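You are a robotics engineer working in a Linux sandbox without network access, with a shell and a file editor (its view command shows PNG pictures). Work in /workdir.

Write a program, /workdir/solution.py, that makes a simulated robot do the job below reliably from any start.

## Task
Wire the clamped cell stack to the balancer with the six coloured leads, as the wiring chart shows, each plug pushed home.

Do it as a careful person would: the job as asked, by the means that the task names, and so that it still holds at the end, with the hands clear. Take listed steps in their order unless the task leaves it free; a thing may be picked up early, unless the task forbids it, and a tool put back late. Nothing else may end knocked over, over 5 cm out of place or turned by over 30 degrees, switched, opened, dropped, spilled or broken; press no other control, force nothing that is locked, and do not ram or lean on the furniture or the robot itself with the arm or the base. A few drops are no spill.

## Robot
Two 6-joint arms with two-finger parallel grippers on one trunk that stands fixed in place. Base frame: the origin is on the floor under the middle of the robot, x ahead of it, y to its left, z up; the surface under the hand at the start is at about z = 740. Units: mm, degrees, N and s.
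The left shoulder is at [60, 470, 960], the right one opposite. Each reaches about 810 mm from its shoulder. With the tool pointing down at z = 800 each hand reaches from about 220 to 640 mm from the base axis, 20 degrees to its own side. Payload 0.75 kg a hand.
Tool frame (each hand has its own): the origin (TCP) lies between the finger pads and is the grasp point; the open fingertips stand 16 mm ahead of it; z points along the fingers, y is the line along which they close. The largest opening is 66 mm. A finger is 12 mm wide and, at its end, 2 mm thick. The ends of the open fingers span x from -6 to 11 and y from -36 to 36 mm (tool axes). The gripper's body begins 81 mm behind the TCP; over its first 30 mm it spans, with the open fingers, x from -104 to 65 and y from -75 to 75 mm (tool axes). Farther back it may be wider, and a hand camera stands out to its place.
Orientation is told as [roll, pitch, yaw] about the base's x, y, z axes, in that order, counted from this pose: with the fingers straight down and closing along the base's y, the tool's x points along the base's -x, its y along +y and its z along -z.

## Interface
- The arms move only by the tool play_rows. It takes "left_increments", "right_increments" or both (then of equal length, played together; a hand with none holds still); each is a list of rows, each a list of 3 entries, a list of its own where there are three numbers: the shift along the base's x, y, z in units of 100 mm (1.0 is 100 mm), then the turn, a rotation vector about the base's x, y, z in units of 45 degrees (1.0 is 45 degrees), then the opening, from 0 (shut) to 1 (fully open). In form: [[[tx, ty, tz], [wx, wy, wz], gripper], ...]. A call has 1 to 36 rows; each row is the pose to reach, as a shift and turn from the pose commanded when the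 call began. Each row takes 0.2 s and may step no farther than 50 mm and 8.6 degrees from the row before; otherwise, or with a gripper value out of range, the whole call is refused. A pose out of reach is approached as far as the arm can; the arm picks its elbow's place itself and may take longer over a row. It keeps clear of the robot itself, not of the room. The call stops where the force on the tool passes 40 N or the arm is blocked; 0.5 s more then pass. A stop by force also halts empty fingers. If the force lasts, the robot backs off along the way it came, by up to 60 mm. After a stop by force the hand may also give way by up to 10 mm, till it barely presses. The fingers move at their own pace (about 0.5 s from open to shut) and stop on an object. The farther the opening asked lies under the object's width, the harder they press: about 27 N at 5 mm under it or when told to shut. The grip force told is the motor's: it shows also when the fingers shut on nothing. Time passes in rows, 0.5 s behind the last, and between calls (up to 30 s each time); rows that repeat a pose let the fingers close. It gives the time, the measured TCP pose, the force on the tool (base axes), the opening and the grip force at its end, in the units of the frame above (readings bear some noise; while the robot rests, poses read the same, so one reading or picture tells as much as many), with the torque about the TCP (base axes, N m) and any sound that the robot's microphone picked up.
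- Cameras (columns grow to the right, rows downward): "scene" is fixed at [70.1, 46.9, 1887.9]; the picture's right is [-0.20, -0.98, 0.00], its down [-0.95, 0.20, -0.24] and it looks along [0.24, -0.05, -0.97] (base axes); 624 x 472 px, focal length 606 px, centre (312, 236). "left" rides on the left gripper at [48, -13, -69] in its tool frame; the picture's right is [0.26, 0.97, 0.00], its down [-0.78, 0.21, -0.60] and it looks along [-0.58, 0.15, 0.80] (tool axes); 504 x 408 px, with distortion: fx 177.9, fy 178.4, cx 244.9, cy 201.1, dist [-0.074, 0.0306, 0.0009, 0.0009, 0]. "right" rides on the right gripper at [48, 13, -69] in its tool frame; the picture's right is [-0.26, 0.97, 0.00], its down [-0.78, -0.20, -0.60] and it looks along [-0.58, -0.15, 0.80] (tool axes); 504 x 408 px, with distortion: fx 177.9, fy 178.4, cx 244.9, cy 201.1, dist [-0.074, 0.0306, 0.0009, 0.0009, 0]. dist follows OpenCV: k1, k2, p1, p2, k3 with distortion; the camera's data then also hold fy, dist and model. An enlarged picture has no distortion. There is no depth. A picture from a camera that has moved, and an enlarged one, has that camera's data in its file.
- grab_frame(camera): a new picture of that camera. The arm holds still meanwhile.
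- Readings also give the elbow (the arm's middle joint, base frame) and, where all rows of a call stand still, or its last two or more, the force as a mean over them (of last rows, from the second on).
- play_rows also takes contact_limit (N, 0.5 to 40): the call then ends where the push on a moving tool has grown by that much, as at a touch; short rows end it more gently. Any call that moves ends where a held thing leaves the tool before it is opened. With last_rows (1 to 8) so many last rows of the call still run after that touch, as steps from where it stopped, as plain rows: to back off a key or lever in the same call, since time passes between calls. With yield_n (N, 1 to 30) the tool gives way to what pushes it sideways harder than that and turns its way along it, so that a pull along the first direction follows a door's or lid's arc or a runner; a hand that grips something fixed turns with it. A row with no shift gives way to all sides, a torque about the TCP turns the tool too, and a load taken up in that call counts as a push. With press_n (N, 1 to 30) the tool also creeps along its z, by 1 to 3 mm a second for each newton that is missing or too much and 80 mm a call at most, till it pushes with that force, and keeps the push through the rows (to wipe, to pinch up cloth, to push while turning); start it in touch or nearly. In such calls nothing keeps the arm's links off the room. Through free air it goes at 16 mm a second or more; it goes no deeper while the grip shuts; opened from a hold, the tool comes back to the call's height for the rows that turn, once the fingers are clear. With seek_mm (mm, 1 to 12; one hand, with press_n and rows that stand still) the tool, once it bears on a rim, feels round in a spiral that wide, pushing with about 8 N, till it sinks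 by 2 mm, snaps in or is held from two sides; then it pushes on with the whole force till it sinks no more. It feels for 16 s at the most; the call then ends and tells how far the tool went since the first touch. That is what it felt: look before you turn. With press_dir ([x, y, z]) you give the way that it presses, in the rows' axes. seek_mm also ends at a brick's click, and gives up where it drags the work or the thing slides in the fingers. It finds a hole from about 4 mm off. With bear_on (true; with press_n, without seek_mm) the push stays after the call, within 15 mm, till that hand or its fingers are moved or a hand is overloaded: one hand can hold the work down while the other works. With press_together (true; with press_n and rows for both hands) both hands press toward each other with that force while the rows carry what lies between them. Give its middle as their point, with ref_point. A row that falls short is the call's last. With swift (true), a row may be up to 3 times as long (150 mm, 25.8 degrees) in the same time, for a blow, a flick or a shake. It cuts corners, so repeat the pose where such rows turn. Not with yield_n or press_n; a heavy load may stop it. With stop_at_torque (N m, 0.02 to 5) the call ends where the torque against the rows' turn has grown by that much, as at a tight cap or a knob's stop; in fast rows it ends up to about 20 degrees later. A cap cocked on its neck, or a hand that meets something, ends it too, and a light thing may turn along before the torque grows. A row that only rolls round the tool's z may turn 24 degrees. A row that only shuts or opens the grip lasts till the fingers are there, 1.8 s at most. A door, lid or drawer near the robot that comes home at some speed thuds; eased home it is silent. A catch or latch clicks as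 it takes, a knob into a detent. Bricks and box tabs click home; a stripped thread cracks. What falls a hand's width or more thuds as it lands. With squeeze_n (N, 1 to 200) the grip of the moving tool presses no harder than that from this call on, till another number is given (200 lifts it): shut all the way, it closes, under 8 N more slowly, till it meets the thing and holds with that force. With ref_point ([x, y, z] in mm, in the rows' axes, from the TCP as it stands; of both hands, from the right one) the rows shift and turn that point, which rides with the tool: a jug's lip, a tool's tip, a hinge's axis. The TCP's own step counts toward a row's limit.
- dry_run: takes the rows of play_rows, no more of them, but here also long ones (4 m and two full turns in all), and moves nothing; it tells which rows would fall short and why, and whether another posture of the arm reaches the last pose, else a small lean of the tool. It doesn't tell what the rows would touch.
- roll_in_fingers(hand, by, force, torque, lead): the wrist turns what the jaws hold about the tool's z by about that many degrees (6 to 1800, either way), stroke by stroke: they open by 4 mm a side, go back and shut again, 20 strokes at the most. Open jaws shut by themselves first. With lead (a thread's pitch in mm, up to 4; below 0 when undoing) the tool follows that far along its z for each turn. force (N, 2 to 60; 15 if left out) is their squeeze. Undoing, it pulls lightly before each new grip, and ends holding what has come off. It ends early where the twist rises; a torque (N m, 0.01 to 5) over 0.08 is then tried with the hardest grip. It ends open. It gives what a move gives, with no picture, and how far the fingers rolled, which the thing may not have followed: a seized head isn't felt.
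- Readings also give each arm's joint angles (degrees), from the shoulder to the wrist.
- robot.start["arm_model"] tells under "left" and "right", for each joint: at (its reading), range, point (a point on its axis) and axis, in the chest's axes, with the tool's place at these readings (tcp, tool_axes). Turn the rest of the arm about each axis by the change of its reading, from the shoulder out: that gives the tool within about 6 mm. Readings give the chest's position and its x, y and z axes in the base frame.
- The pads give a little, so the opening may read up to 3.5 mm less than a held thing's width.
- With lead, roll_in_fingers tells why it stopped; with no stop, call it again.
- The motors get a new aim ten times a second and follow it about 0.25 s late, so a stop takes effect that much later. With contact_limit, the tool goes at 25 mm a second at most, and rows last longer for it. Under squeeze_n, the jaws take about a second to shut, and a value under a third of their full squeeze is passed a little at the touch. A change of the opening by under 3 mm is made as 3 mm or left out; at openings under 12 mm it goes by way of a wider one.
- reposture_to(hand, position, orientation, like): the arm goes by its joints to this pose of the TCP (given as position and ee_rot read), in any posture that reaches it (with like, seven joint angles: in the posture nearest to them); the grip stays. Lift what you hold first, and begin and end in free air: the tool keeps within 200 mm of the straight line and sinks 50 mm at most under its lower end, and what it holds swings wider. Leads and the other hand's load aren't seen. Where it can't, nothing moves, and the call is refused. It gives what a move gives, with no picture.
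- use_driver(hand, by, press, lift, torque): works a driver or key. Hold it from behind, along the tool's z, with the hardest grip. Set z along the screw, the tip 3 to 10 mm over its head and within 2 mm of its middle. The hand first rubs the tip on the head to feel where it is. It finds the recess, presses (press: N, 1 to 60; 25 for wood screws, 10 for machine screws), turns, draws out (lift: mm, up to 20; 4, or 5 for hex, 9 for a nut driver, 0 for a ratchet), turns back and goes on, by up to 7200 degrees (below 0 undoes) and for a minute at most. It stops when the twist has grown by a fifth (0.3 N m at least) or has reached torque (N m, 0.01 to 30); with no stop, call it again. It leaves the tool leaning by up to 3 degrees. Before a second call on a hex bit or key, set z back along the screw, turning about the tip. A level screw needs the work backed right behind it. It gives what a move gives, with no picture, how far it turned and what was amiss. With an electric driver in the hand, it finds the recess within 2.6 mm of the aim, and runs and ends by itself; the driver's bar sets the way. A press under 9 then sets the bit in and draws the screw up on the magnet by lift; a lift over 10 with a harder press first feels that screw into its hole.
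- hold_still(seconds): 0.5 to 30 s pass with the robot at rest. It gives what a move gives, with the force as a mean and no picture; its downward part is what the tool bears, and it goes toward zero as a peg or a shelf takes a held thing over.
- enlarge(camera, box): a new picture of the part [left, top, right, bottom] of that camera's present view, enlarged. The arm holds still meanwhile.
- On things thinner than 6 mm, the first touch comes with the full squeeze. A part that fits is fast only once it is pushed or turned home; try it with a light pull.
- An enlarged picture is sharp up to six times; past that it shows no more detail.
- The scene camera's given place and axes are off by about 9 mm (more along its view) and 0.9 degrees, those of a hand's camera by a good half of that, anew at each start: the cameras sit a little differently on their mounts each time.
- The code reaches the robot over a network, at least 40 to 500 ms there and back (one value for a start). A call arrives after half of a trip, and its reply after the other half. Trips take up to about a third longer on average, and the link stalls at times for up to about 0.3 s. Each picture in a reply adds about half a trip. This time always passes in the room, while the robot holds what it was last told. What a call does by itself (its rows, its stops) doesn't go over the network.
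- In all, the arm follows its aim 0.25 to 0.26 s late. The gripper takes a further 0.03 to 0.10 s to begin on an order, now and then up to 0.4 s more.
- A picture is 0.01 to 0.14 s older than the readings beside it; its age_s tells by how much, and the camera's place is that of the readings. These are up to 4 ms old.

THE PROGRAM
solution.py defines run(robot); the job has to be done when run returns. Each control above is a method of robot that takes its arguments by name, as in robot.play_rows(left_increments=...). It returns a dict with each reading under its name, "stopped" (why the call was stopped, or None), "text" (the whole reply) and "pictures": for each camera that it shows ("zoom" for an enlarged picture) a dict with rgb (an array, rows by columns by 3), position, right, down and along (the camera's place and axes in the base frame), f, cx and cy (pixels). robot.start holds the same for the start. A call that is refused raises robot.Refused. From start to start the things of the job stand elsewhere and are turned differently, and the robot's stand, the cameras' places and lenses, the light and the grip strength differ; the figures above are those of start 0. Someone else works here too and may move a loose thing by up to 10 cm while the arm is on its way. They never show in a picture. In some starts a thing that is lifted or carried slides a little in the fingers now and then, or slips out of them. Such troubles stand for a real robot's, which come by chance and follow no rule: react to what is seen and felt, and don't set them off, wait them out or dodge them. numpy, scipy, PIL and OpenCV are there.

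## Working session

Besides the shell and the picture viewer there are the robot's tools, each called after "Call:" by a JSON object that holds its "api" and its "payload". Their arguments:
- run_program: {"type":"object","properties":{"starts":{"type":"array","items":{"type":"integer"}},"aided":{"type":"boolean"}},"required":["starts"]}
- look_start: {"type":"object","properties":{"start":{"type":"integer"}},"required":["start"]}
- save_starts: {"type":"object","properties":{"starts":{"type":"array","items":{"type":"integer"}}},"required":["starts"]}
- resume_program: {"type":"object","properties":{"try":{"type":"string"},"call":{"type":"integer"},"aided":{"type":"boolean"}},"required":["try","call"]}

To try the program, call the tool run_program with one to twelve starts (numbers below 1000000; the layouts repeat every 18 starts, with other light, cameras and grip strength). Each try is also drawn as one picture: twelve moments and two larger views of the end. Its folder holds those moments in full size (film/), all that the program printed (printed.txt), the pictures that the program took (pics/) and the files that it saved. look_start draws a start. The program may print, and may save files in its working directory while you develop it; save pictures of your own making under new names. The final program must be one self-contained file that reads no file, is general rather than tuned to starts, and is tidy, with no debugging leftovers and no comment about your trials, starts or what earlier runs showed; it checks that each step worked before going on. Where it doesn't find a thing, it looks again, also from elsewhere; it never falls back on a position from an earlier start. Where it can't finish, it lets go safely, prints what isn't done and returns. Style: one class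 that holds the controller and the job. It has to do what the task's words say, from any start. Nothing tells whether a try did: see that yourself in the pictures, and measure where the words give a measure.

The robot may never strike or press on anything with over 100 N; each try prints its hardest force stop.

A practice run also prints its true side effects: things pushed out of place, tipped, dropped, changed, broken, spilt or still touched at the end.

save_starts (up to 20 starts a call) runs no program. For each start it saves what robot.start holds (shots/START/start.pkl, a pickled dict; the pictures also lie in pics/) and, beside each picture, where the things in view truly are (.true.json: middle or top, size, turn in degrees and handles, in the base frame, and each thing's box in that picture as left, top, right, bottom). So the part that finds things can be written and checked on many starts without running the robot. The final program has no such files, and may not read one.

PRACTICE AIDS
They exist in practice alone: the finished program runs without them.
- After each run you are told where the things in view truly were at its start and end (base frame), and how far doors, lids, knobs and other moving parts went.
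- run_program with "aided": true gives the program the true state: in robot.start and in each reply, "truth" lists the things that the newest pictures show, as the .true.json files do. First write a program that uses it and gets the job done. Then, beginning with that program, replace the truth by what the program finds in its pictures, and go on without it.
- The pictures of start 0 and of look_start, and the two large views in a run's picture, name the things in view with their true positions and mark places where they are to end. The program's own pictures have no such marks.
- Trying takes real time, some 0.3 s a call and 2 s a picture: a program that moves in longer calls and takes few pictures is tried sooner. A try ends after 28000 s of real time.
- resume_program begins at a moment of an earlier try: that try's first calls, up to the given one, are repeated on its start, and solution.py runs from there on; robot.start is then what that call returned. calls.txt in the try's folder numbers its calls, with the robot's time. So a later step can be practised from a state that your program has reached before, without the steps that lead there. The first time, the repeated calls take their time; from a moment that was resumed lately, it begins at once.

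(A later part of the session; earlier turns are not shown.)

View /workdir/tmp/mend_a.png

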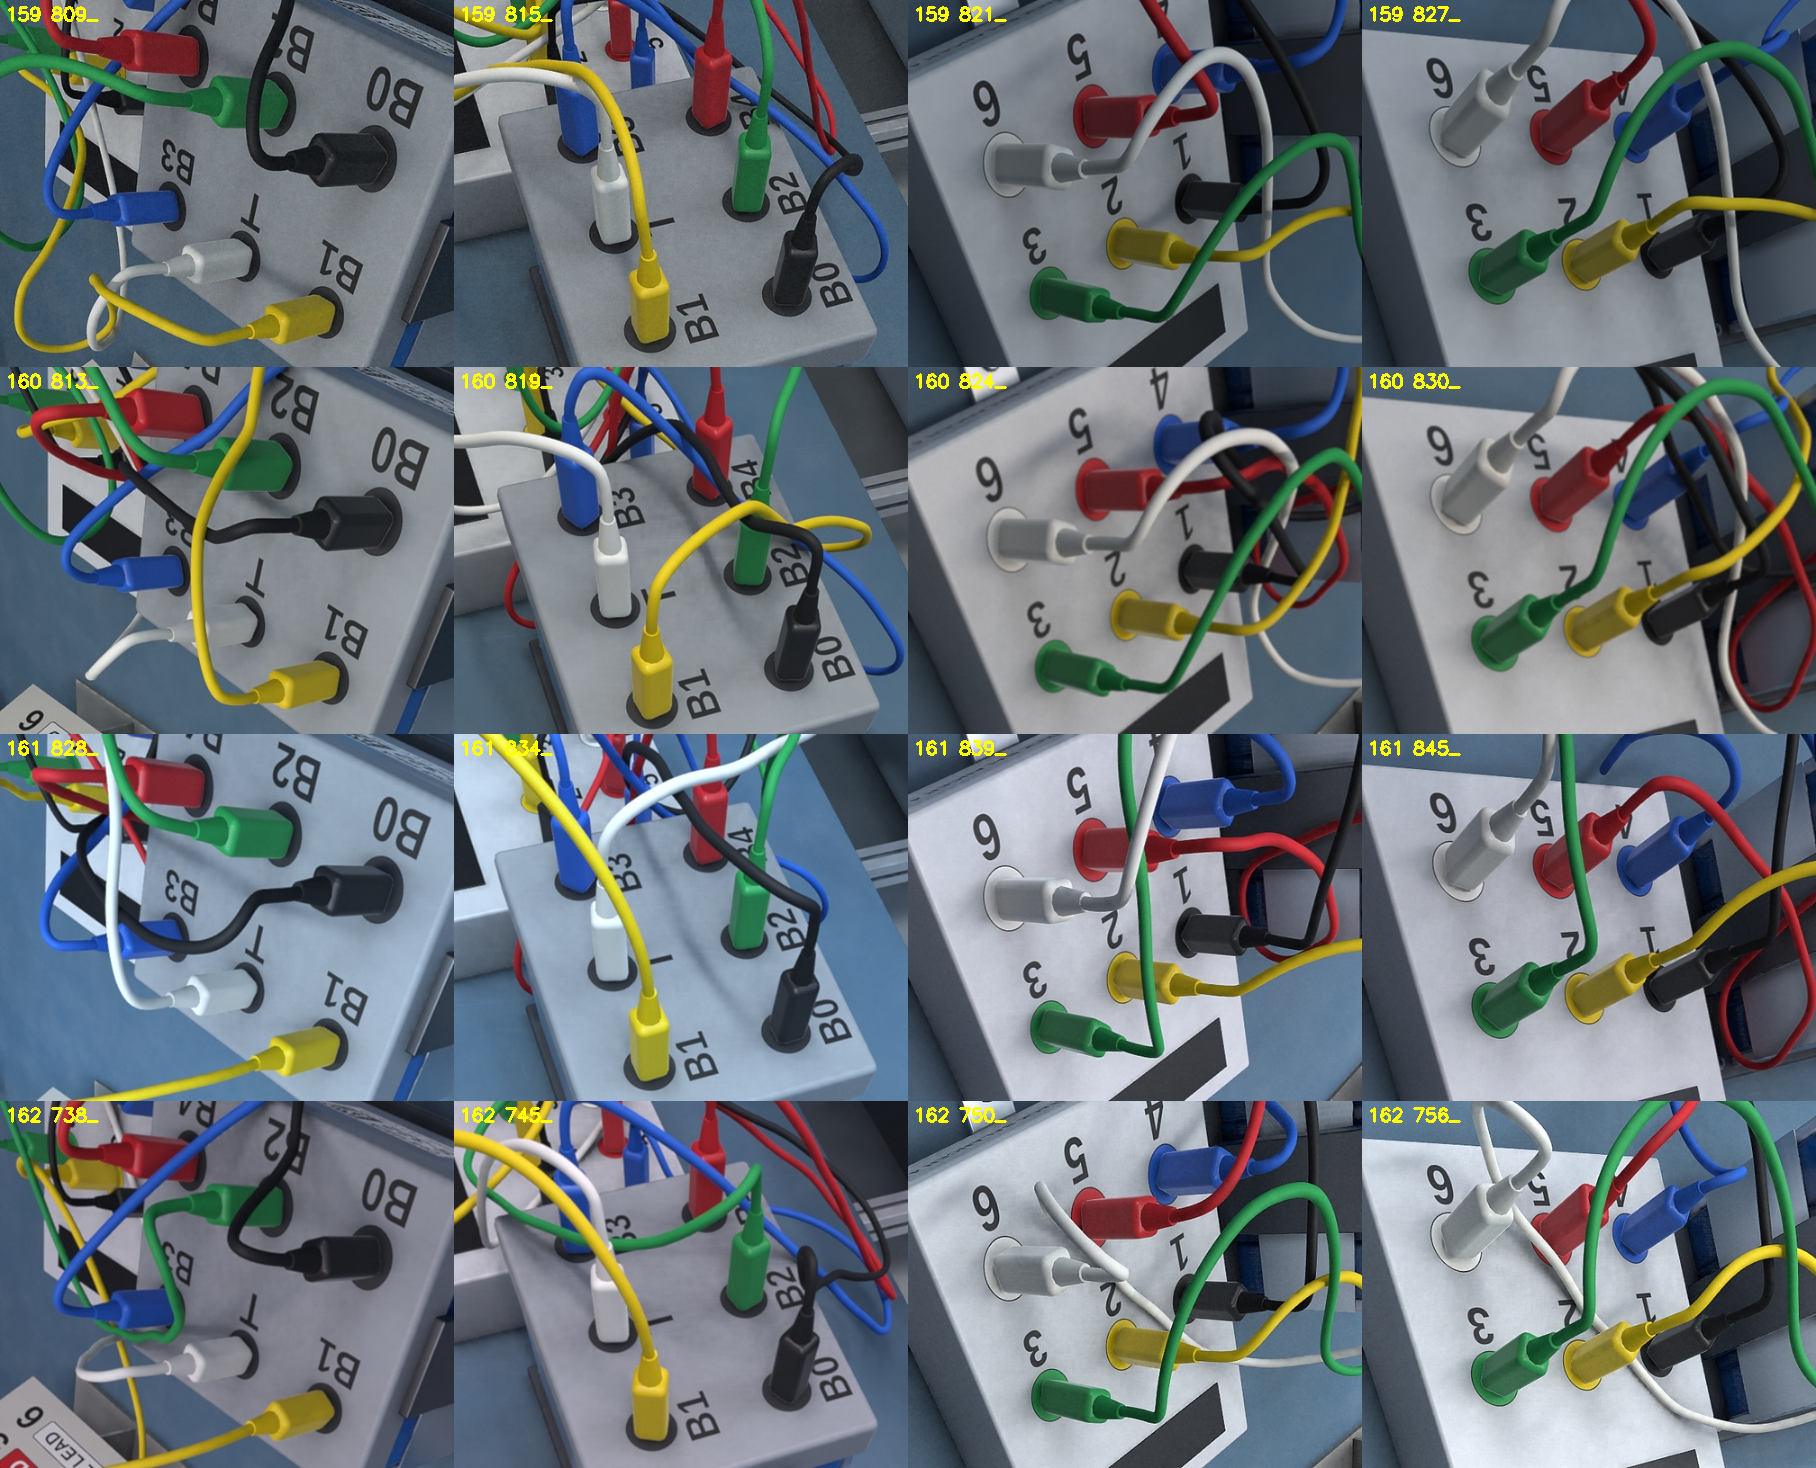

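View /workdir/tmp/mend_b.png

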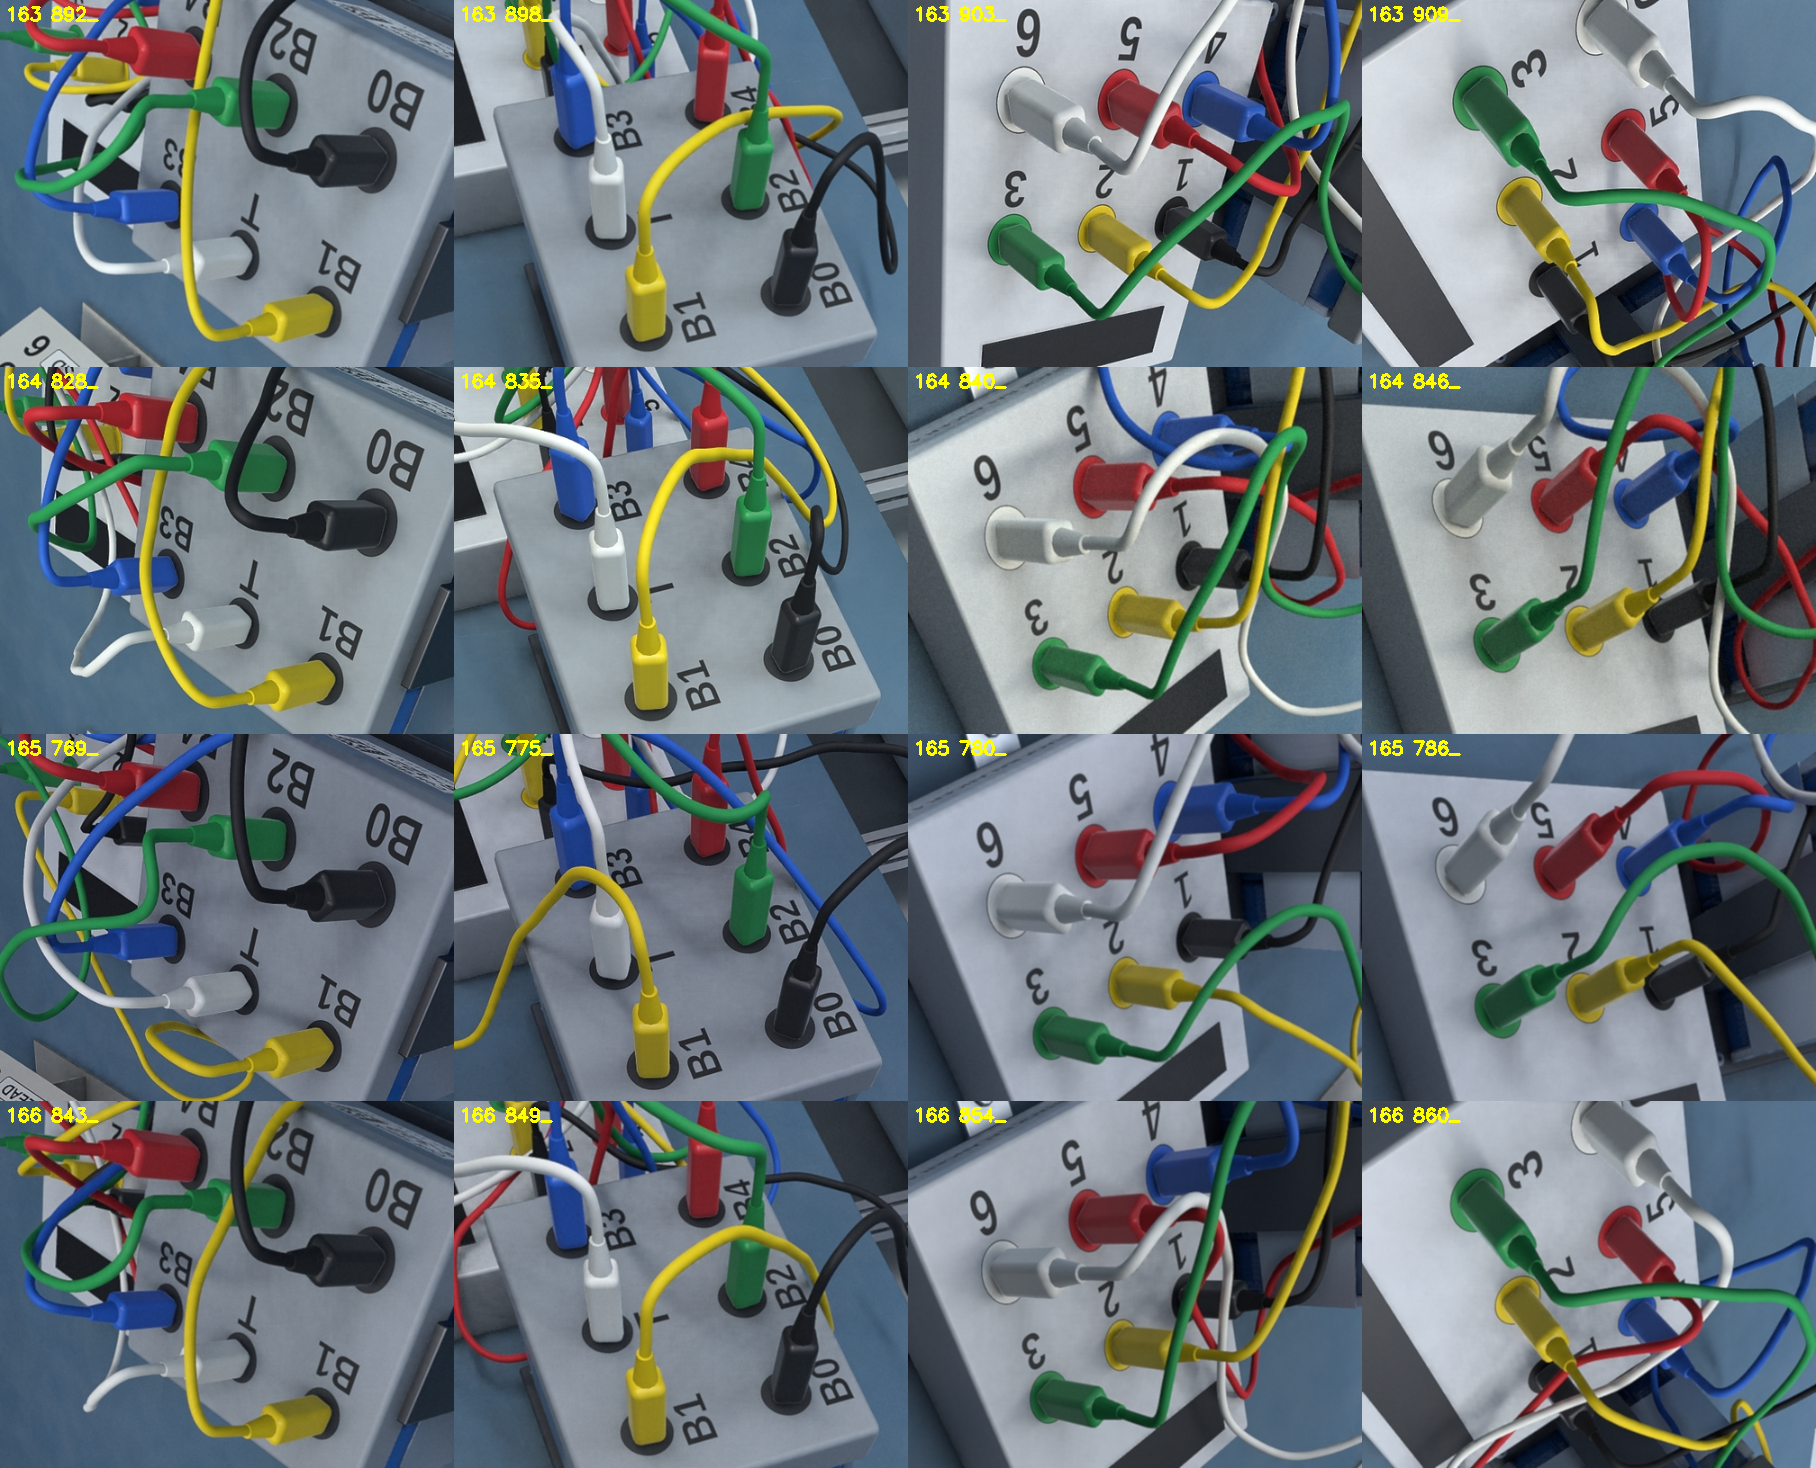

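View /workdir/tmp/mend_c.png

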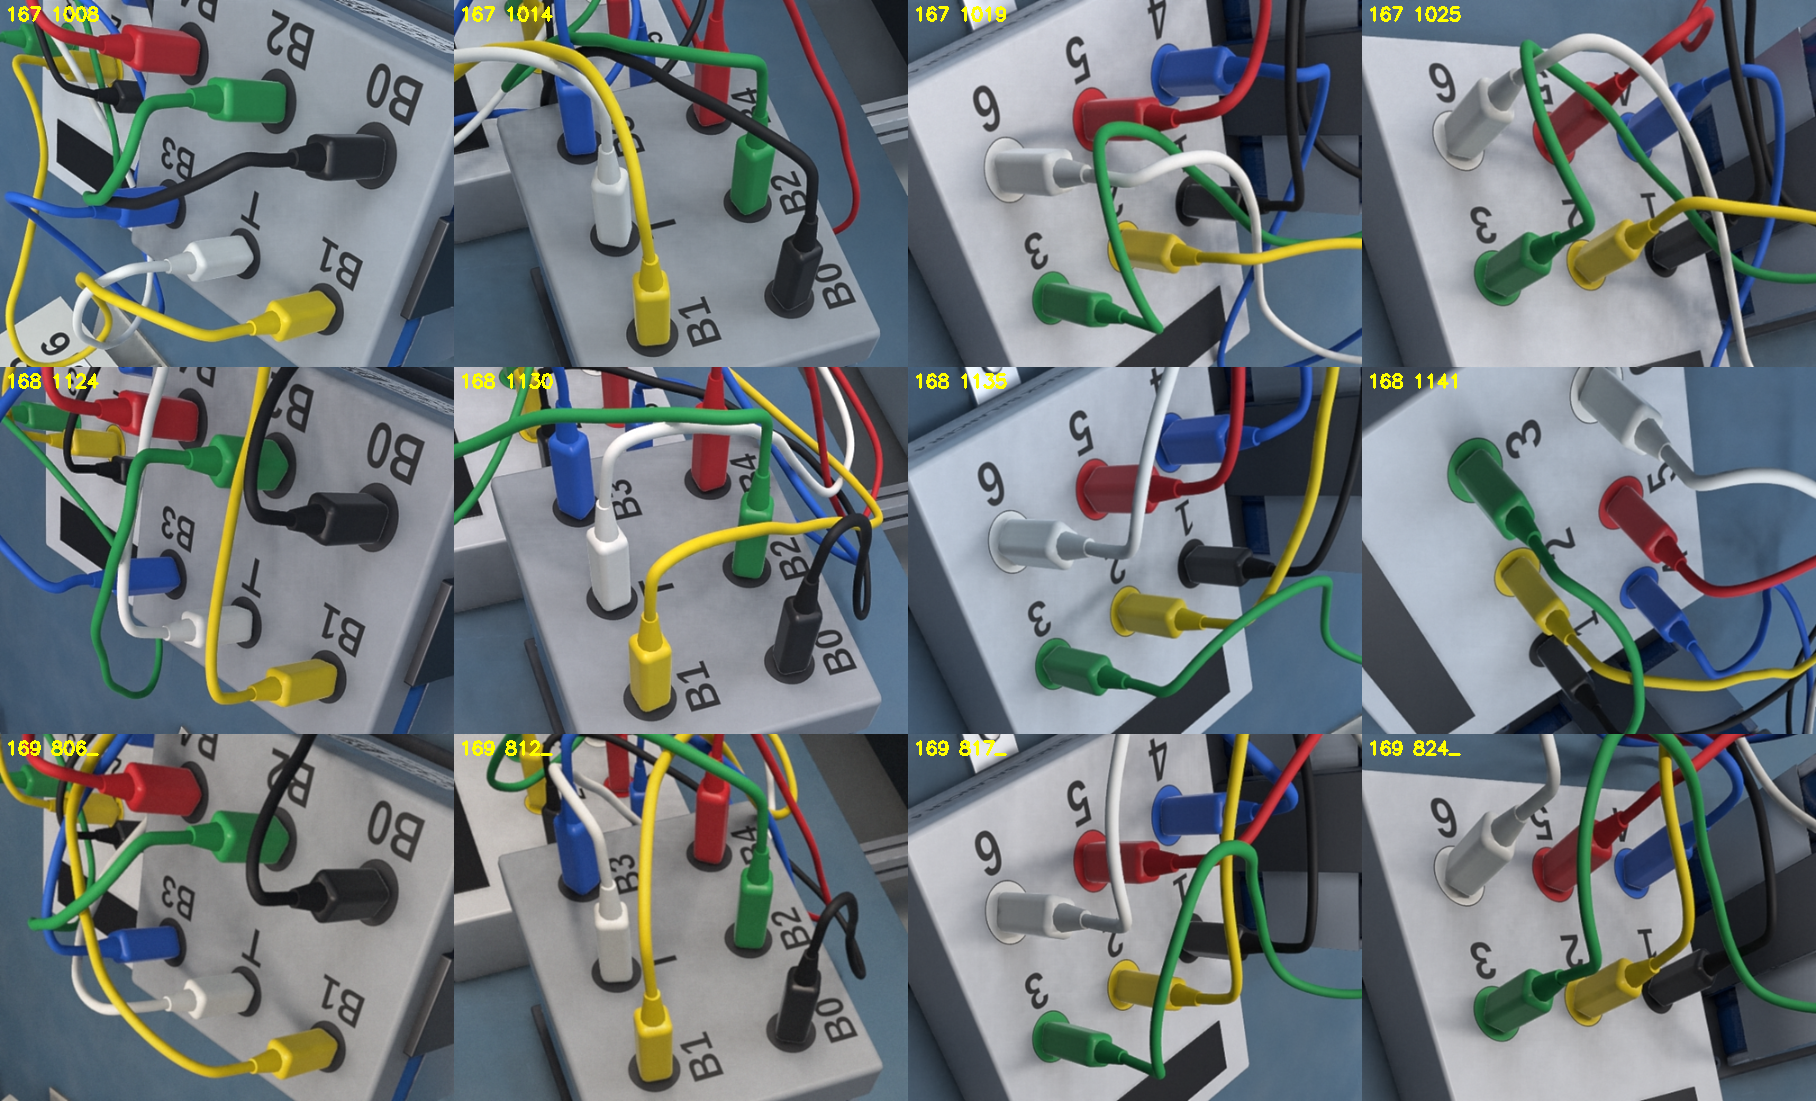

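```bash
cd /workdir; ls runs/046_start168/pics | head -8; python3 - <<'E'
import glob,cv2,numpy as np
ims=[]
for s in range(158,170):
    f=sorted(glob.glob(f'runs/046_start{s}/film/*.png'))[-1]
    im=cv2.imread(f); print(s,im.shape)
    im=cv2.resize(im,(624,472)); cv2.putText(im,str(s),(5,20),0,0.7,(0,255,255),2); ims.append(im)
cv2.imwrite('tmp/ends.png',np.vstack([np.hstack(ims[i:i+3]) for i in range(0,12,3)]))
for s in (163,167,168):
    fs=sorted(glob.glob(f'runs/046_start{s}/pics/*_zoom.png'),key=lambda f:int(f.split('/')[-1].split('_')[0]))
    t=[]
    for f in fs:
        im=cv2.resize(cv2.imread(f),(126,102),interpolation=cv2.INTER_AREA); cv2.putText(im,f.split('/')[-1].split('_')[0],(2,11),0,0.4,(0,255,255),1); t.append(im)
    while len(t)%15: t.append(np.zeros_like(t[0]))
    cv2.imwrite(f'tmp/all{s}.png',np.vstack([np.hstack(t[i:i+15]) for i in range(0,len(t),15)]))
E
```

```text
000_left.json
000_left.png
000_right.json
000_right.png
000_scene.json
000_scene.png
003_zoom.json
003_zoom.png
158 (400, 640, 3)
159 (400, 640, 3)
160 (400, 640, 3)
161 (400, 640, 3)
162 (400, 640, 3)
163 (400, 640, 3)
164 (400, 640, 3)
165 (400, 640, 3)
166 (400, 640, 3)
167 (400, 640, 3)
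168 (400, 640, 3)
169 (400, 640, 3)
```

View /workdir/tmp/ends.png

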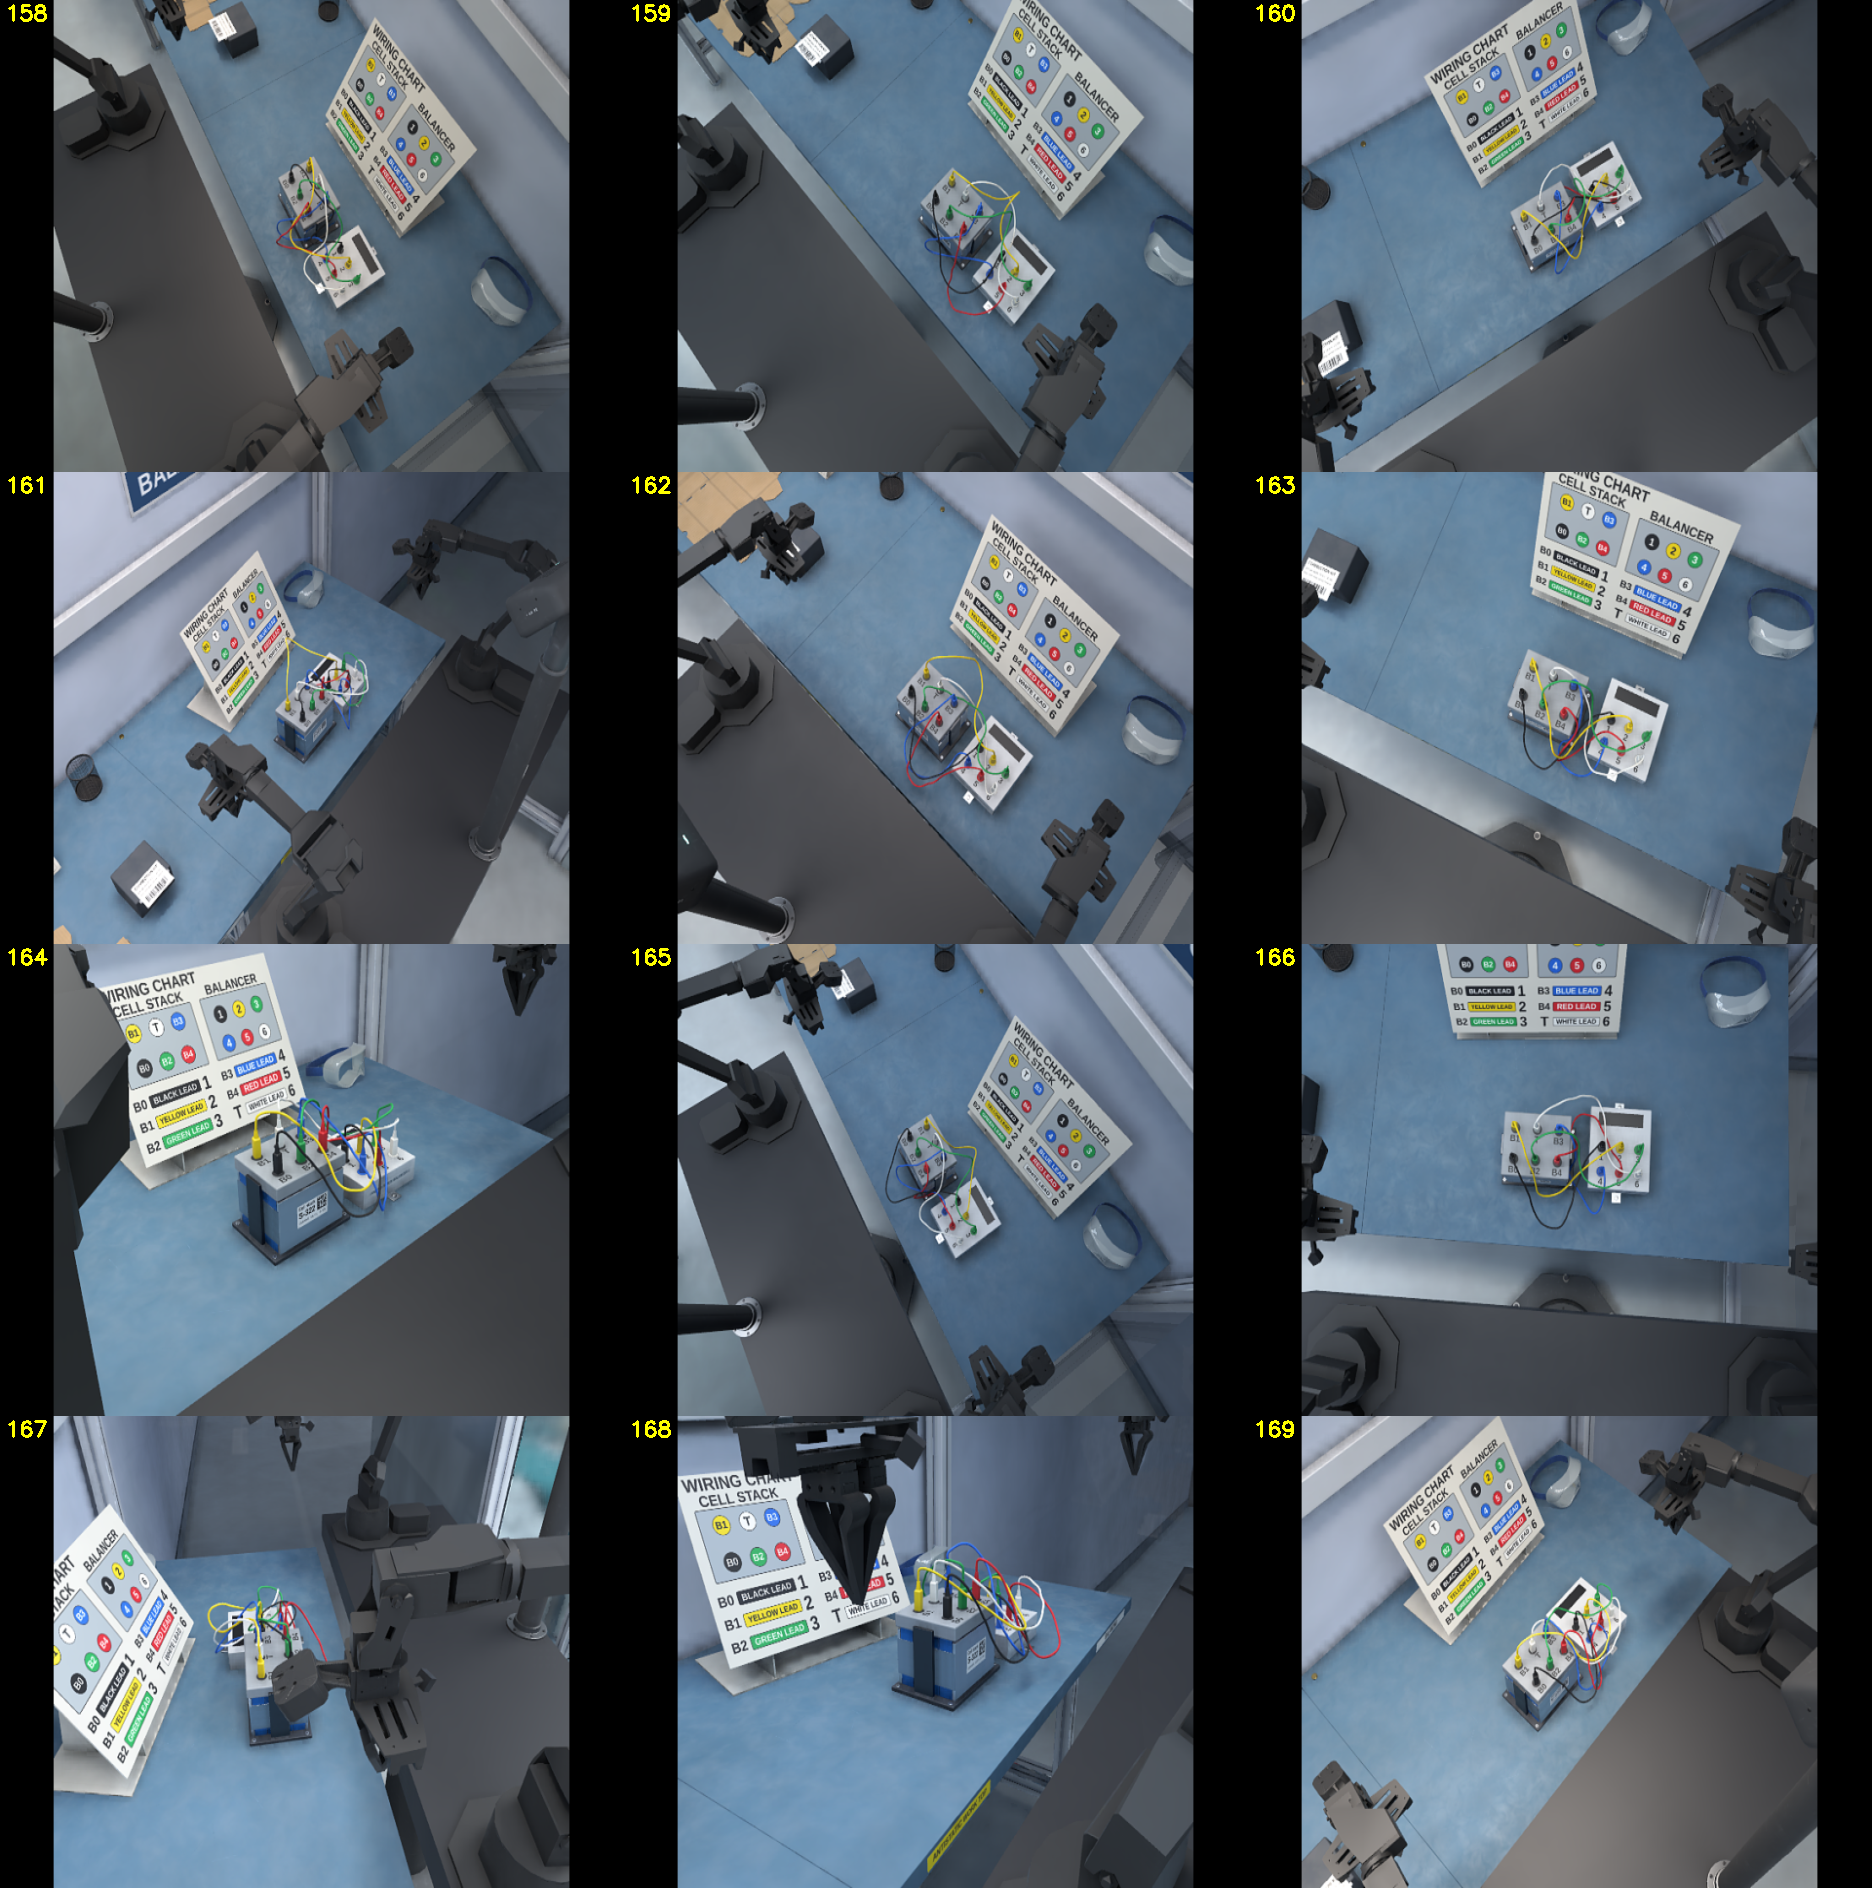

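View /workdir/tmp/all168.png

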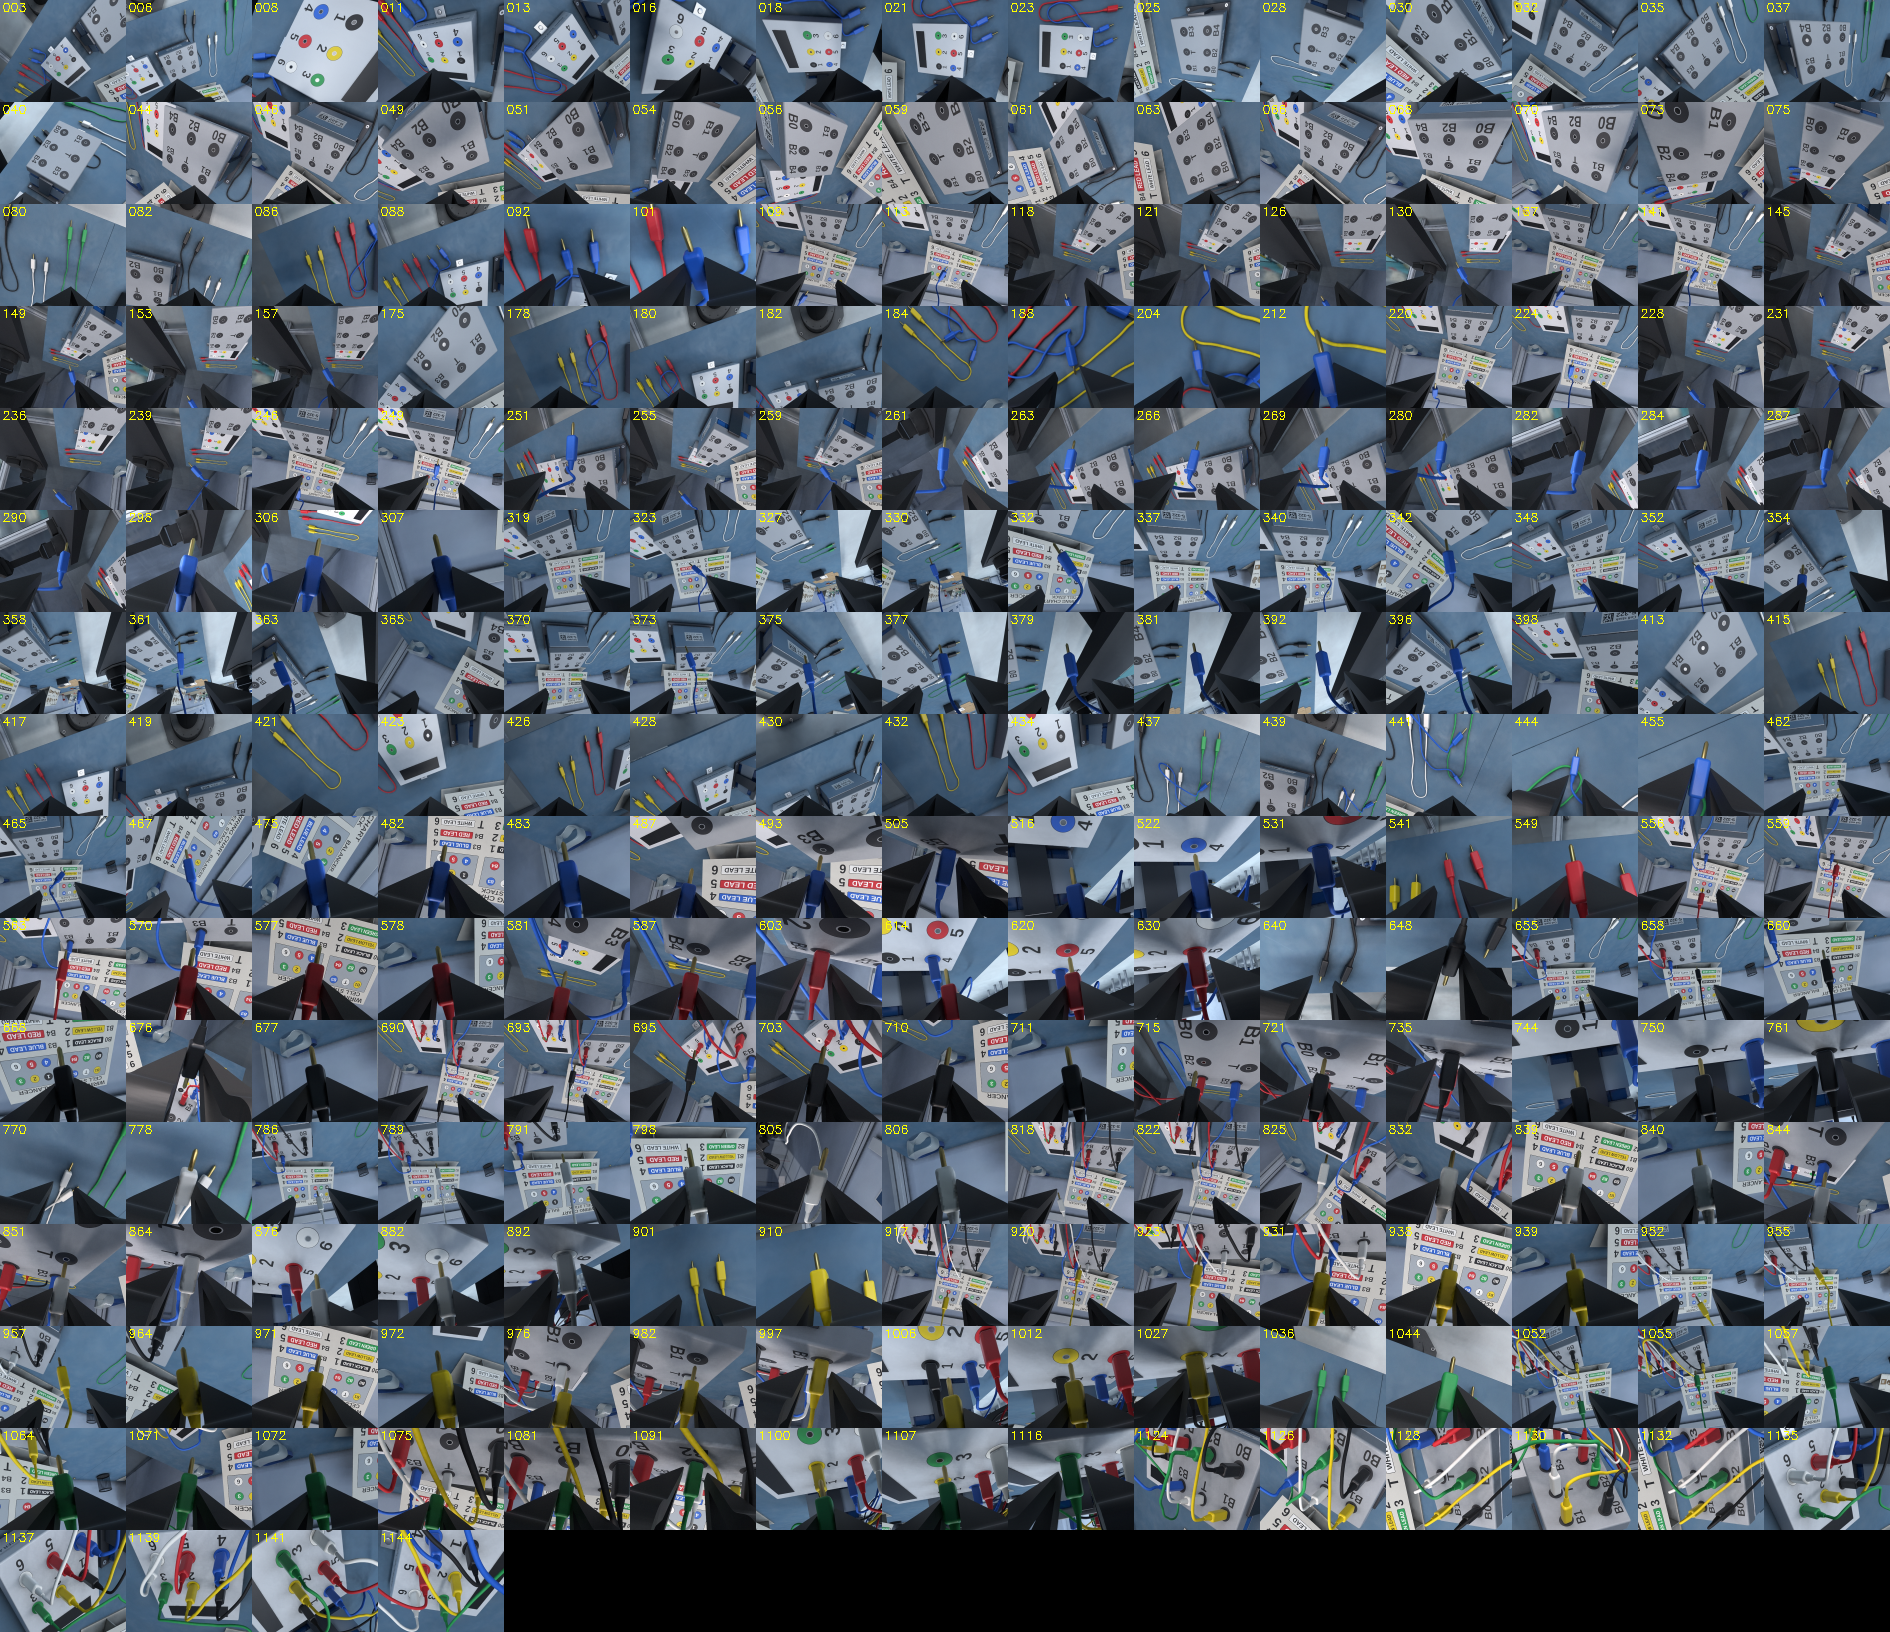

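View /workdir/tmp/all167.png

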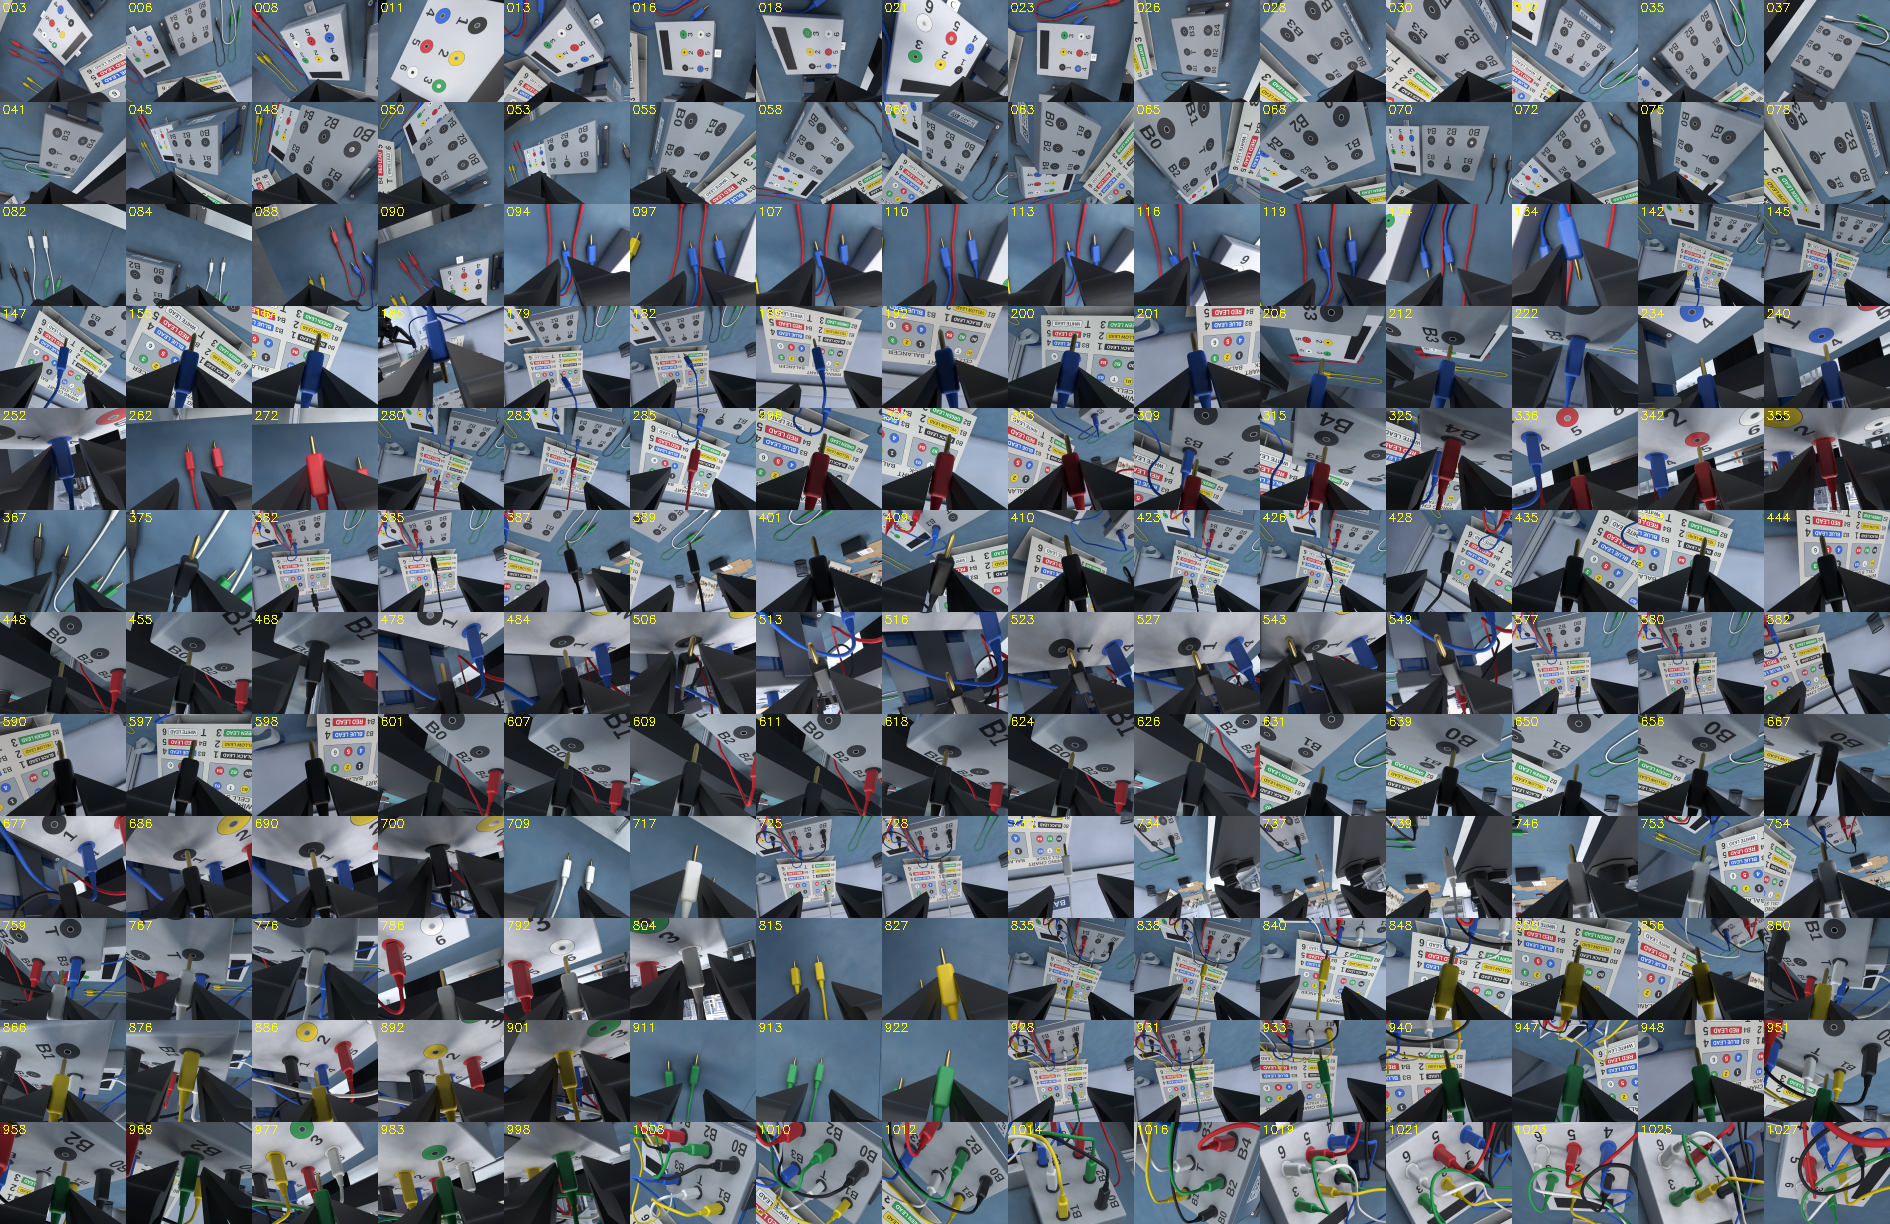

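```bash
cd /workdir; python3 - <<'E'
import glob,cv2,json,numpy as np
def sheet(starts,name):
    rows=[]
    for s in starts:
        fs=sorted(glob.glob(f'runs/046_start{s}/pics/*_zoom.png'),key=lambda f:int(f.split('/')[-1].split('_')[0]))[34:-10]
        t=[]
        for f in fs:
            im=cv2.resize(cv2.imread(f),(80,65),interpolation=cv2.INTER_AREA); cv2.putText(im,f.split('/')[-1].split('_')[0],(1,9),0,0.32,(0,255,255),1); t.append(im)
        h=np.zeros_like(t[0]); cv2.putText(h,str(s),(5,40),0,0.9,(255,255,255),2); t=[h]+t
        while len(t)%24: t.append(np.zeros_like(t[0]))
        rows+= [np.hstack(t[i:i+24]) for i in range(0,len(t),24)]
    cv2.imwrite(name,np.vstack(rows))
sheet((158,159,160,161,162),'tmp/s1.png'); sheet((163,164,165,166,169),'tmp/s2.png')
E
cmp solution.py runs/046_start169/solution.py && echo same; cat runs/046_start*/printed.txt | sort | uniq -c
```

```text
same
     12 All six leads are wired as the chart shows and were seen to sit home.
```

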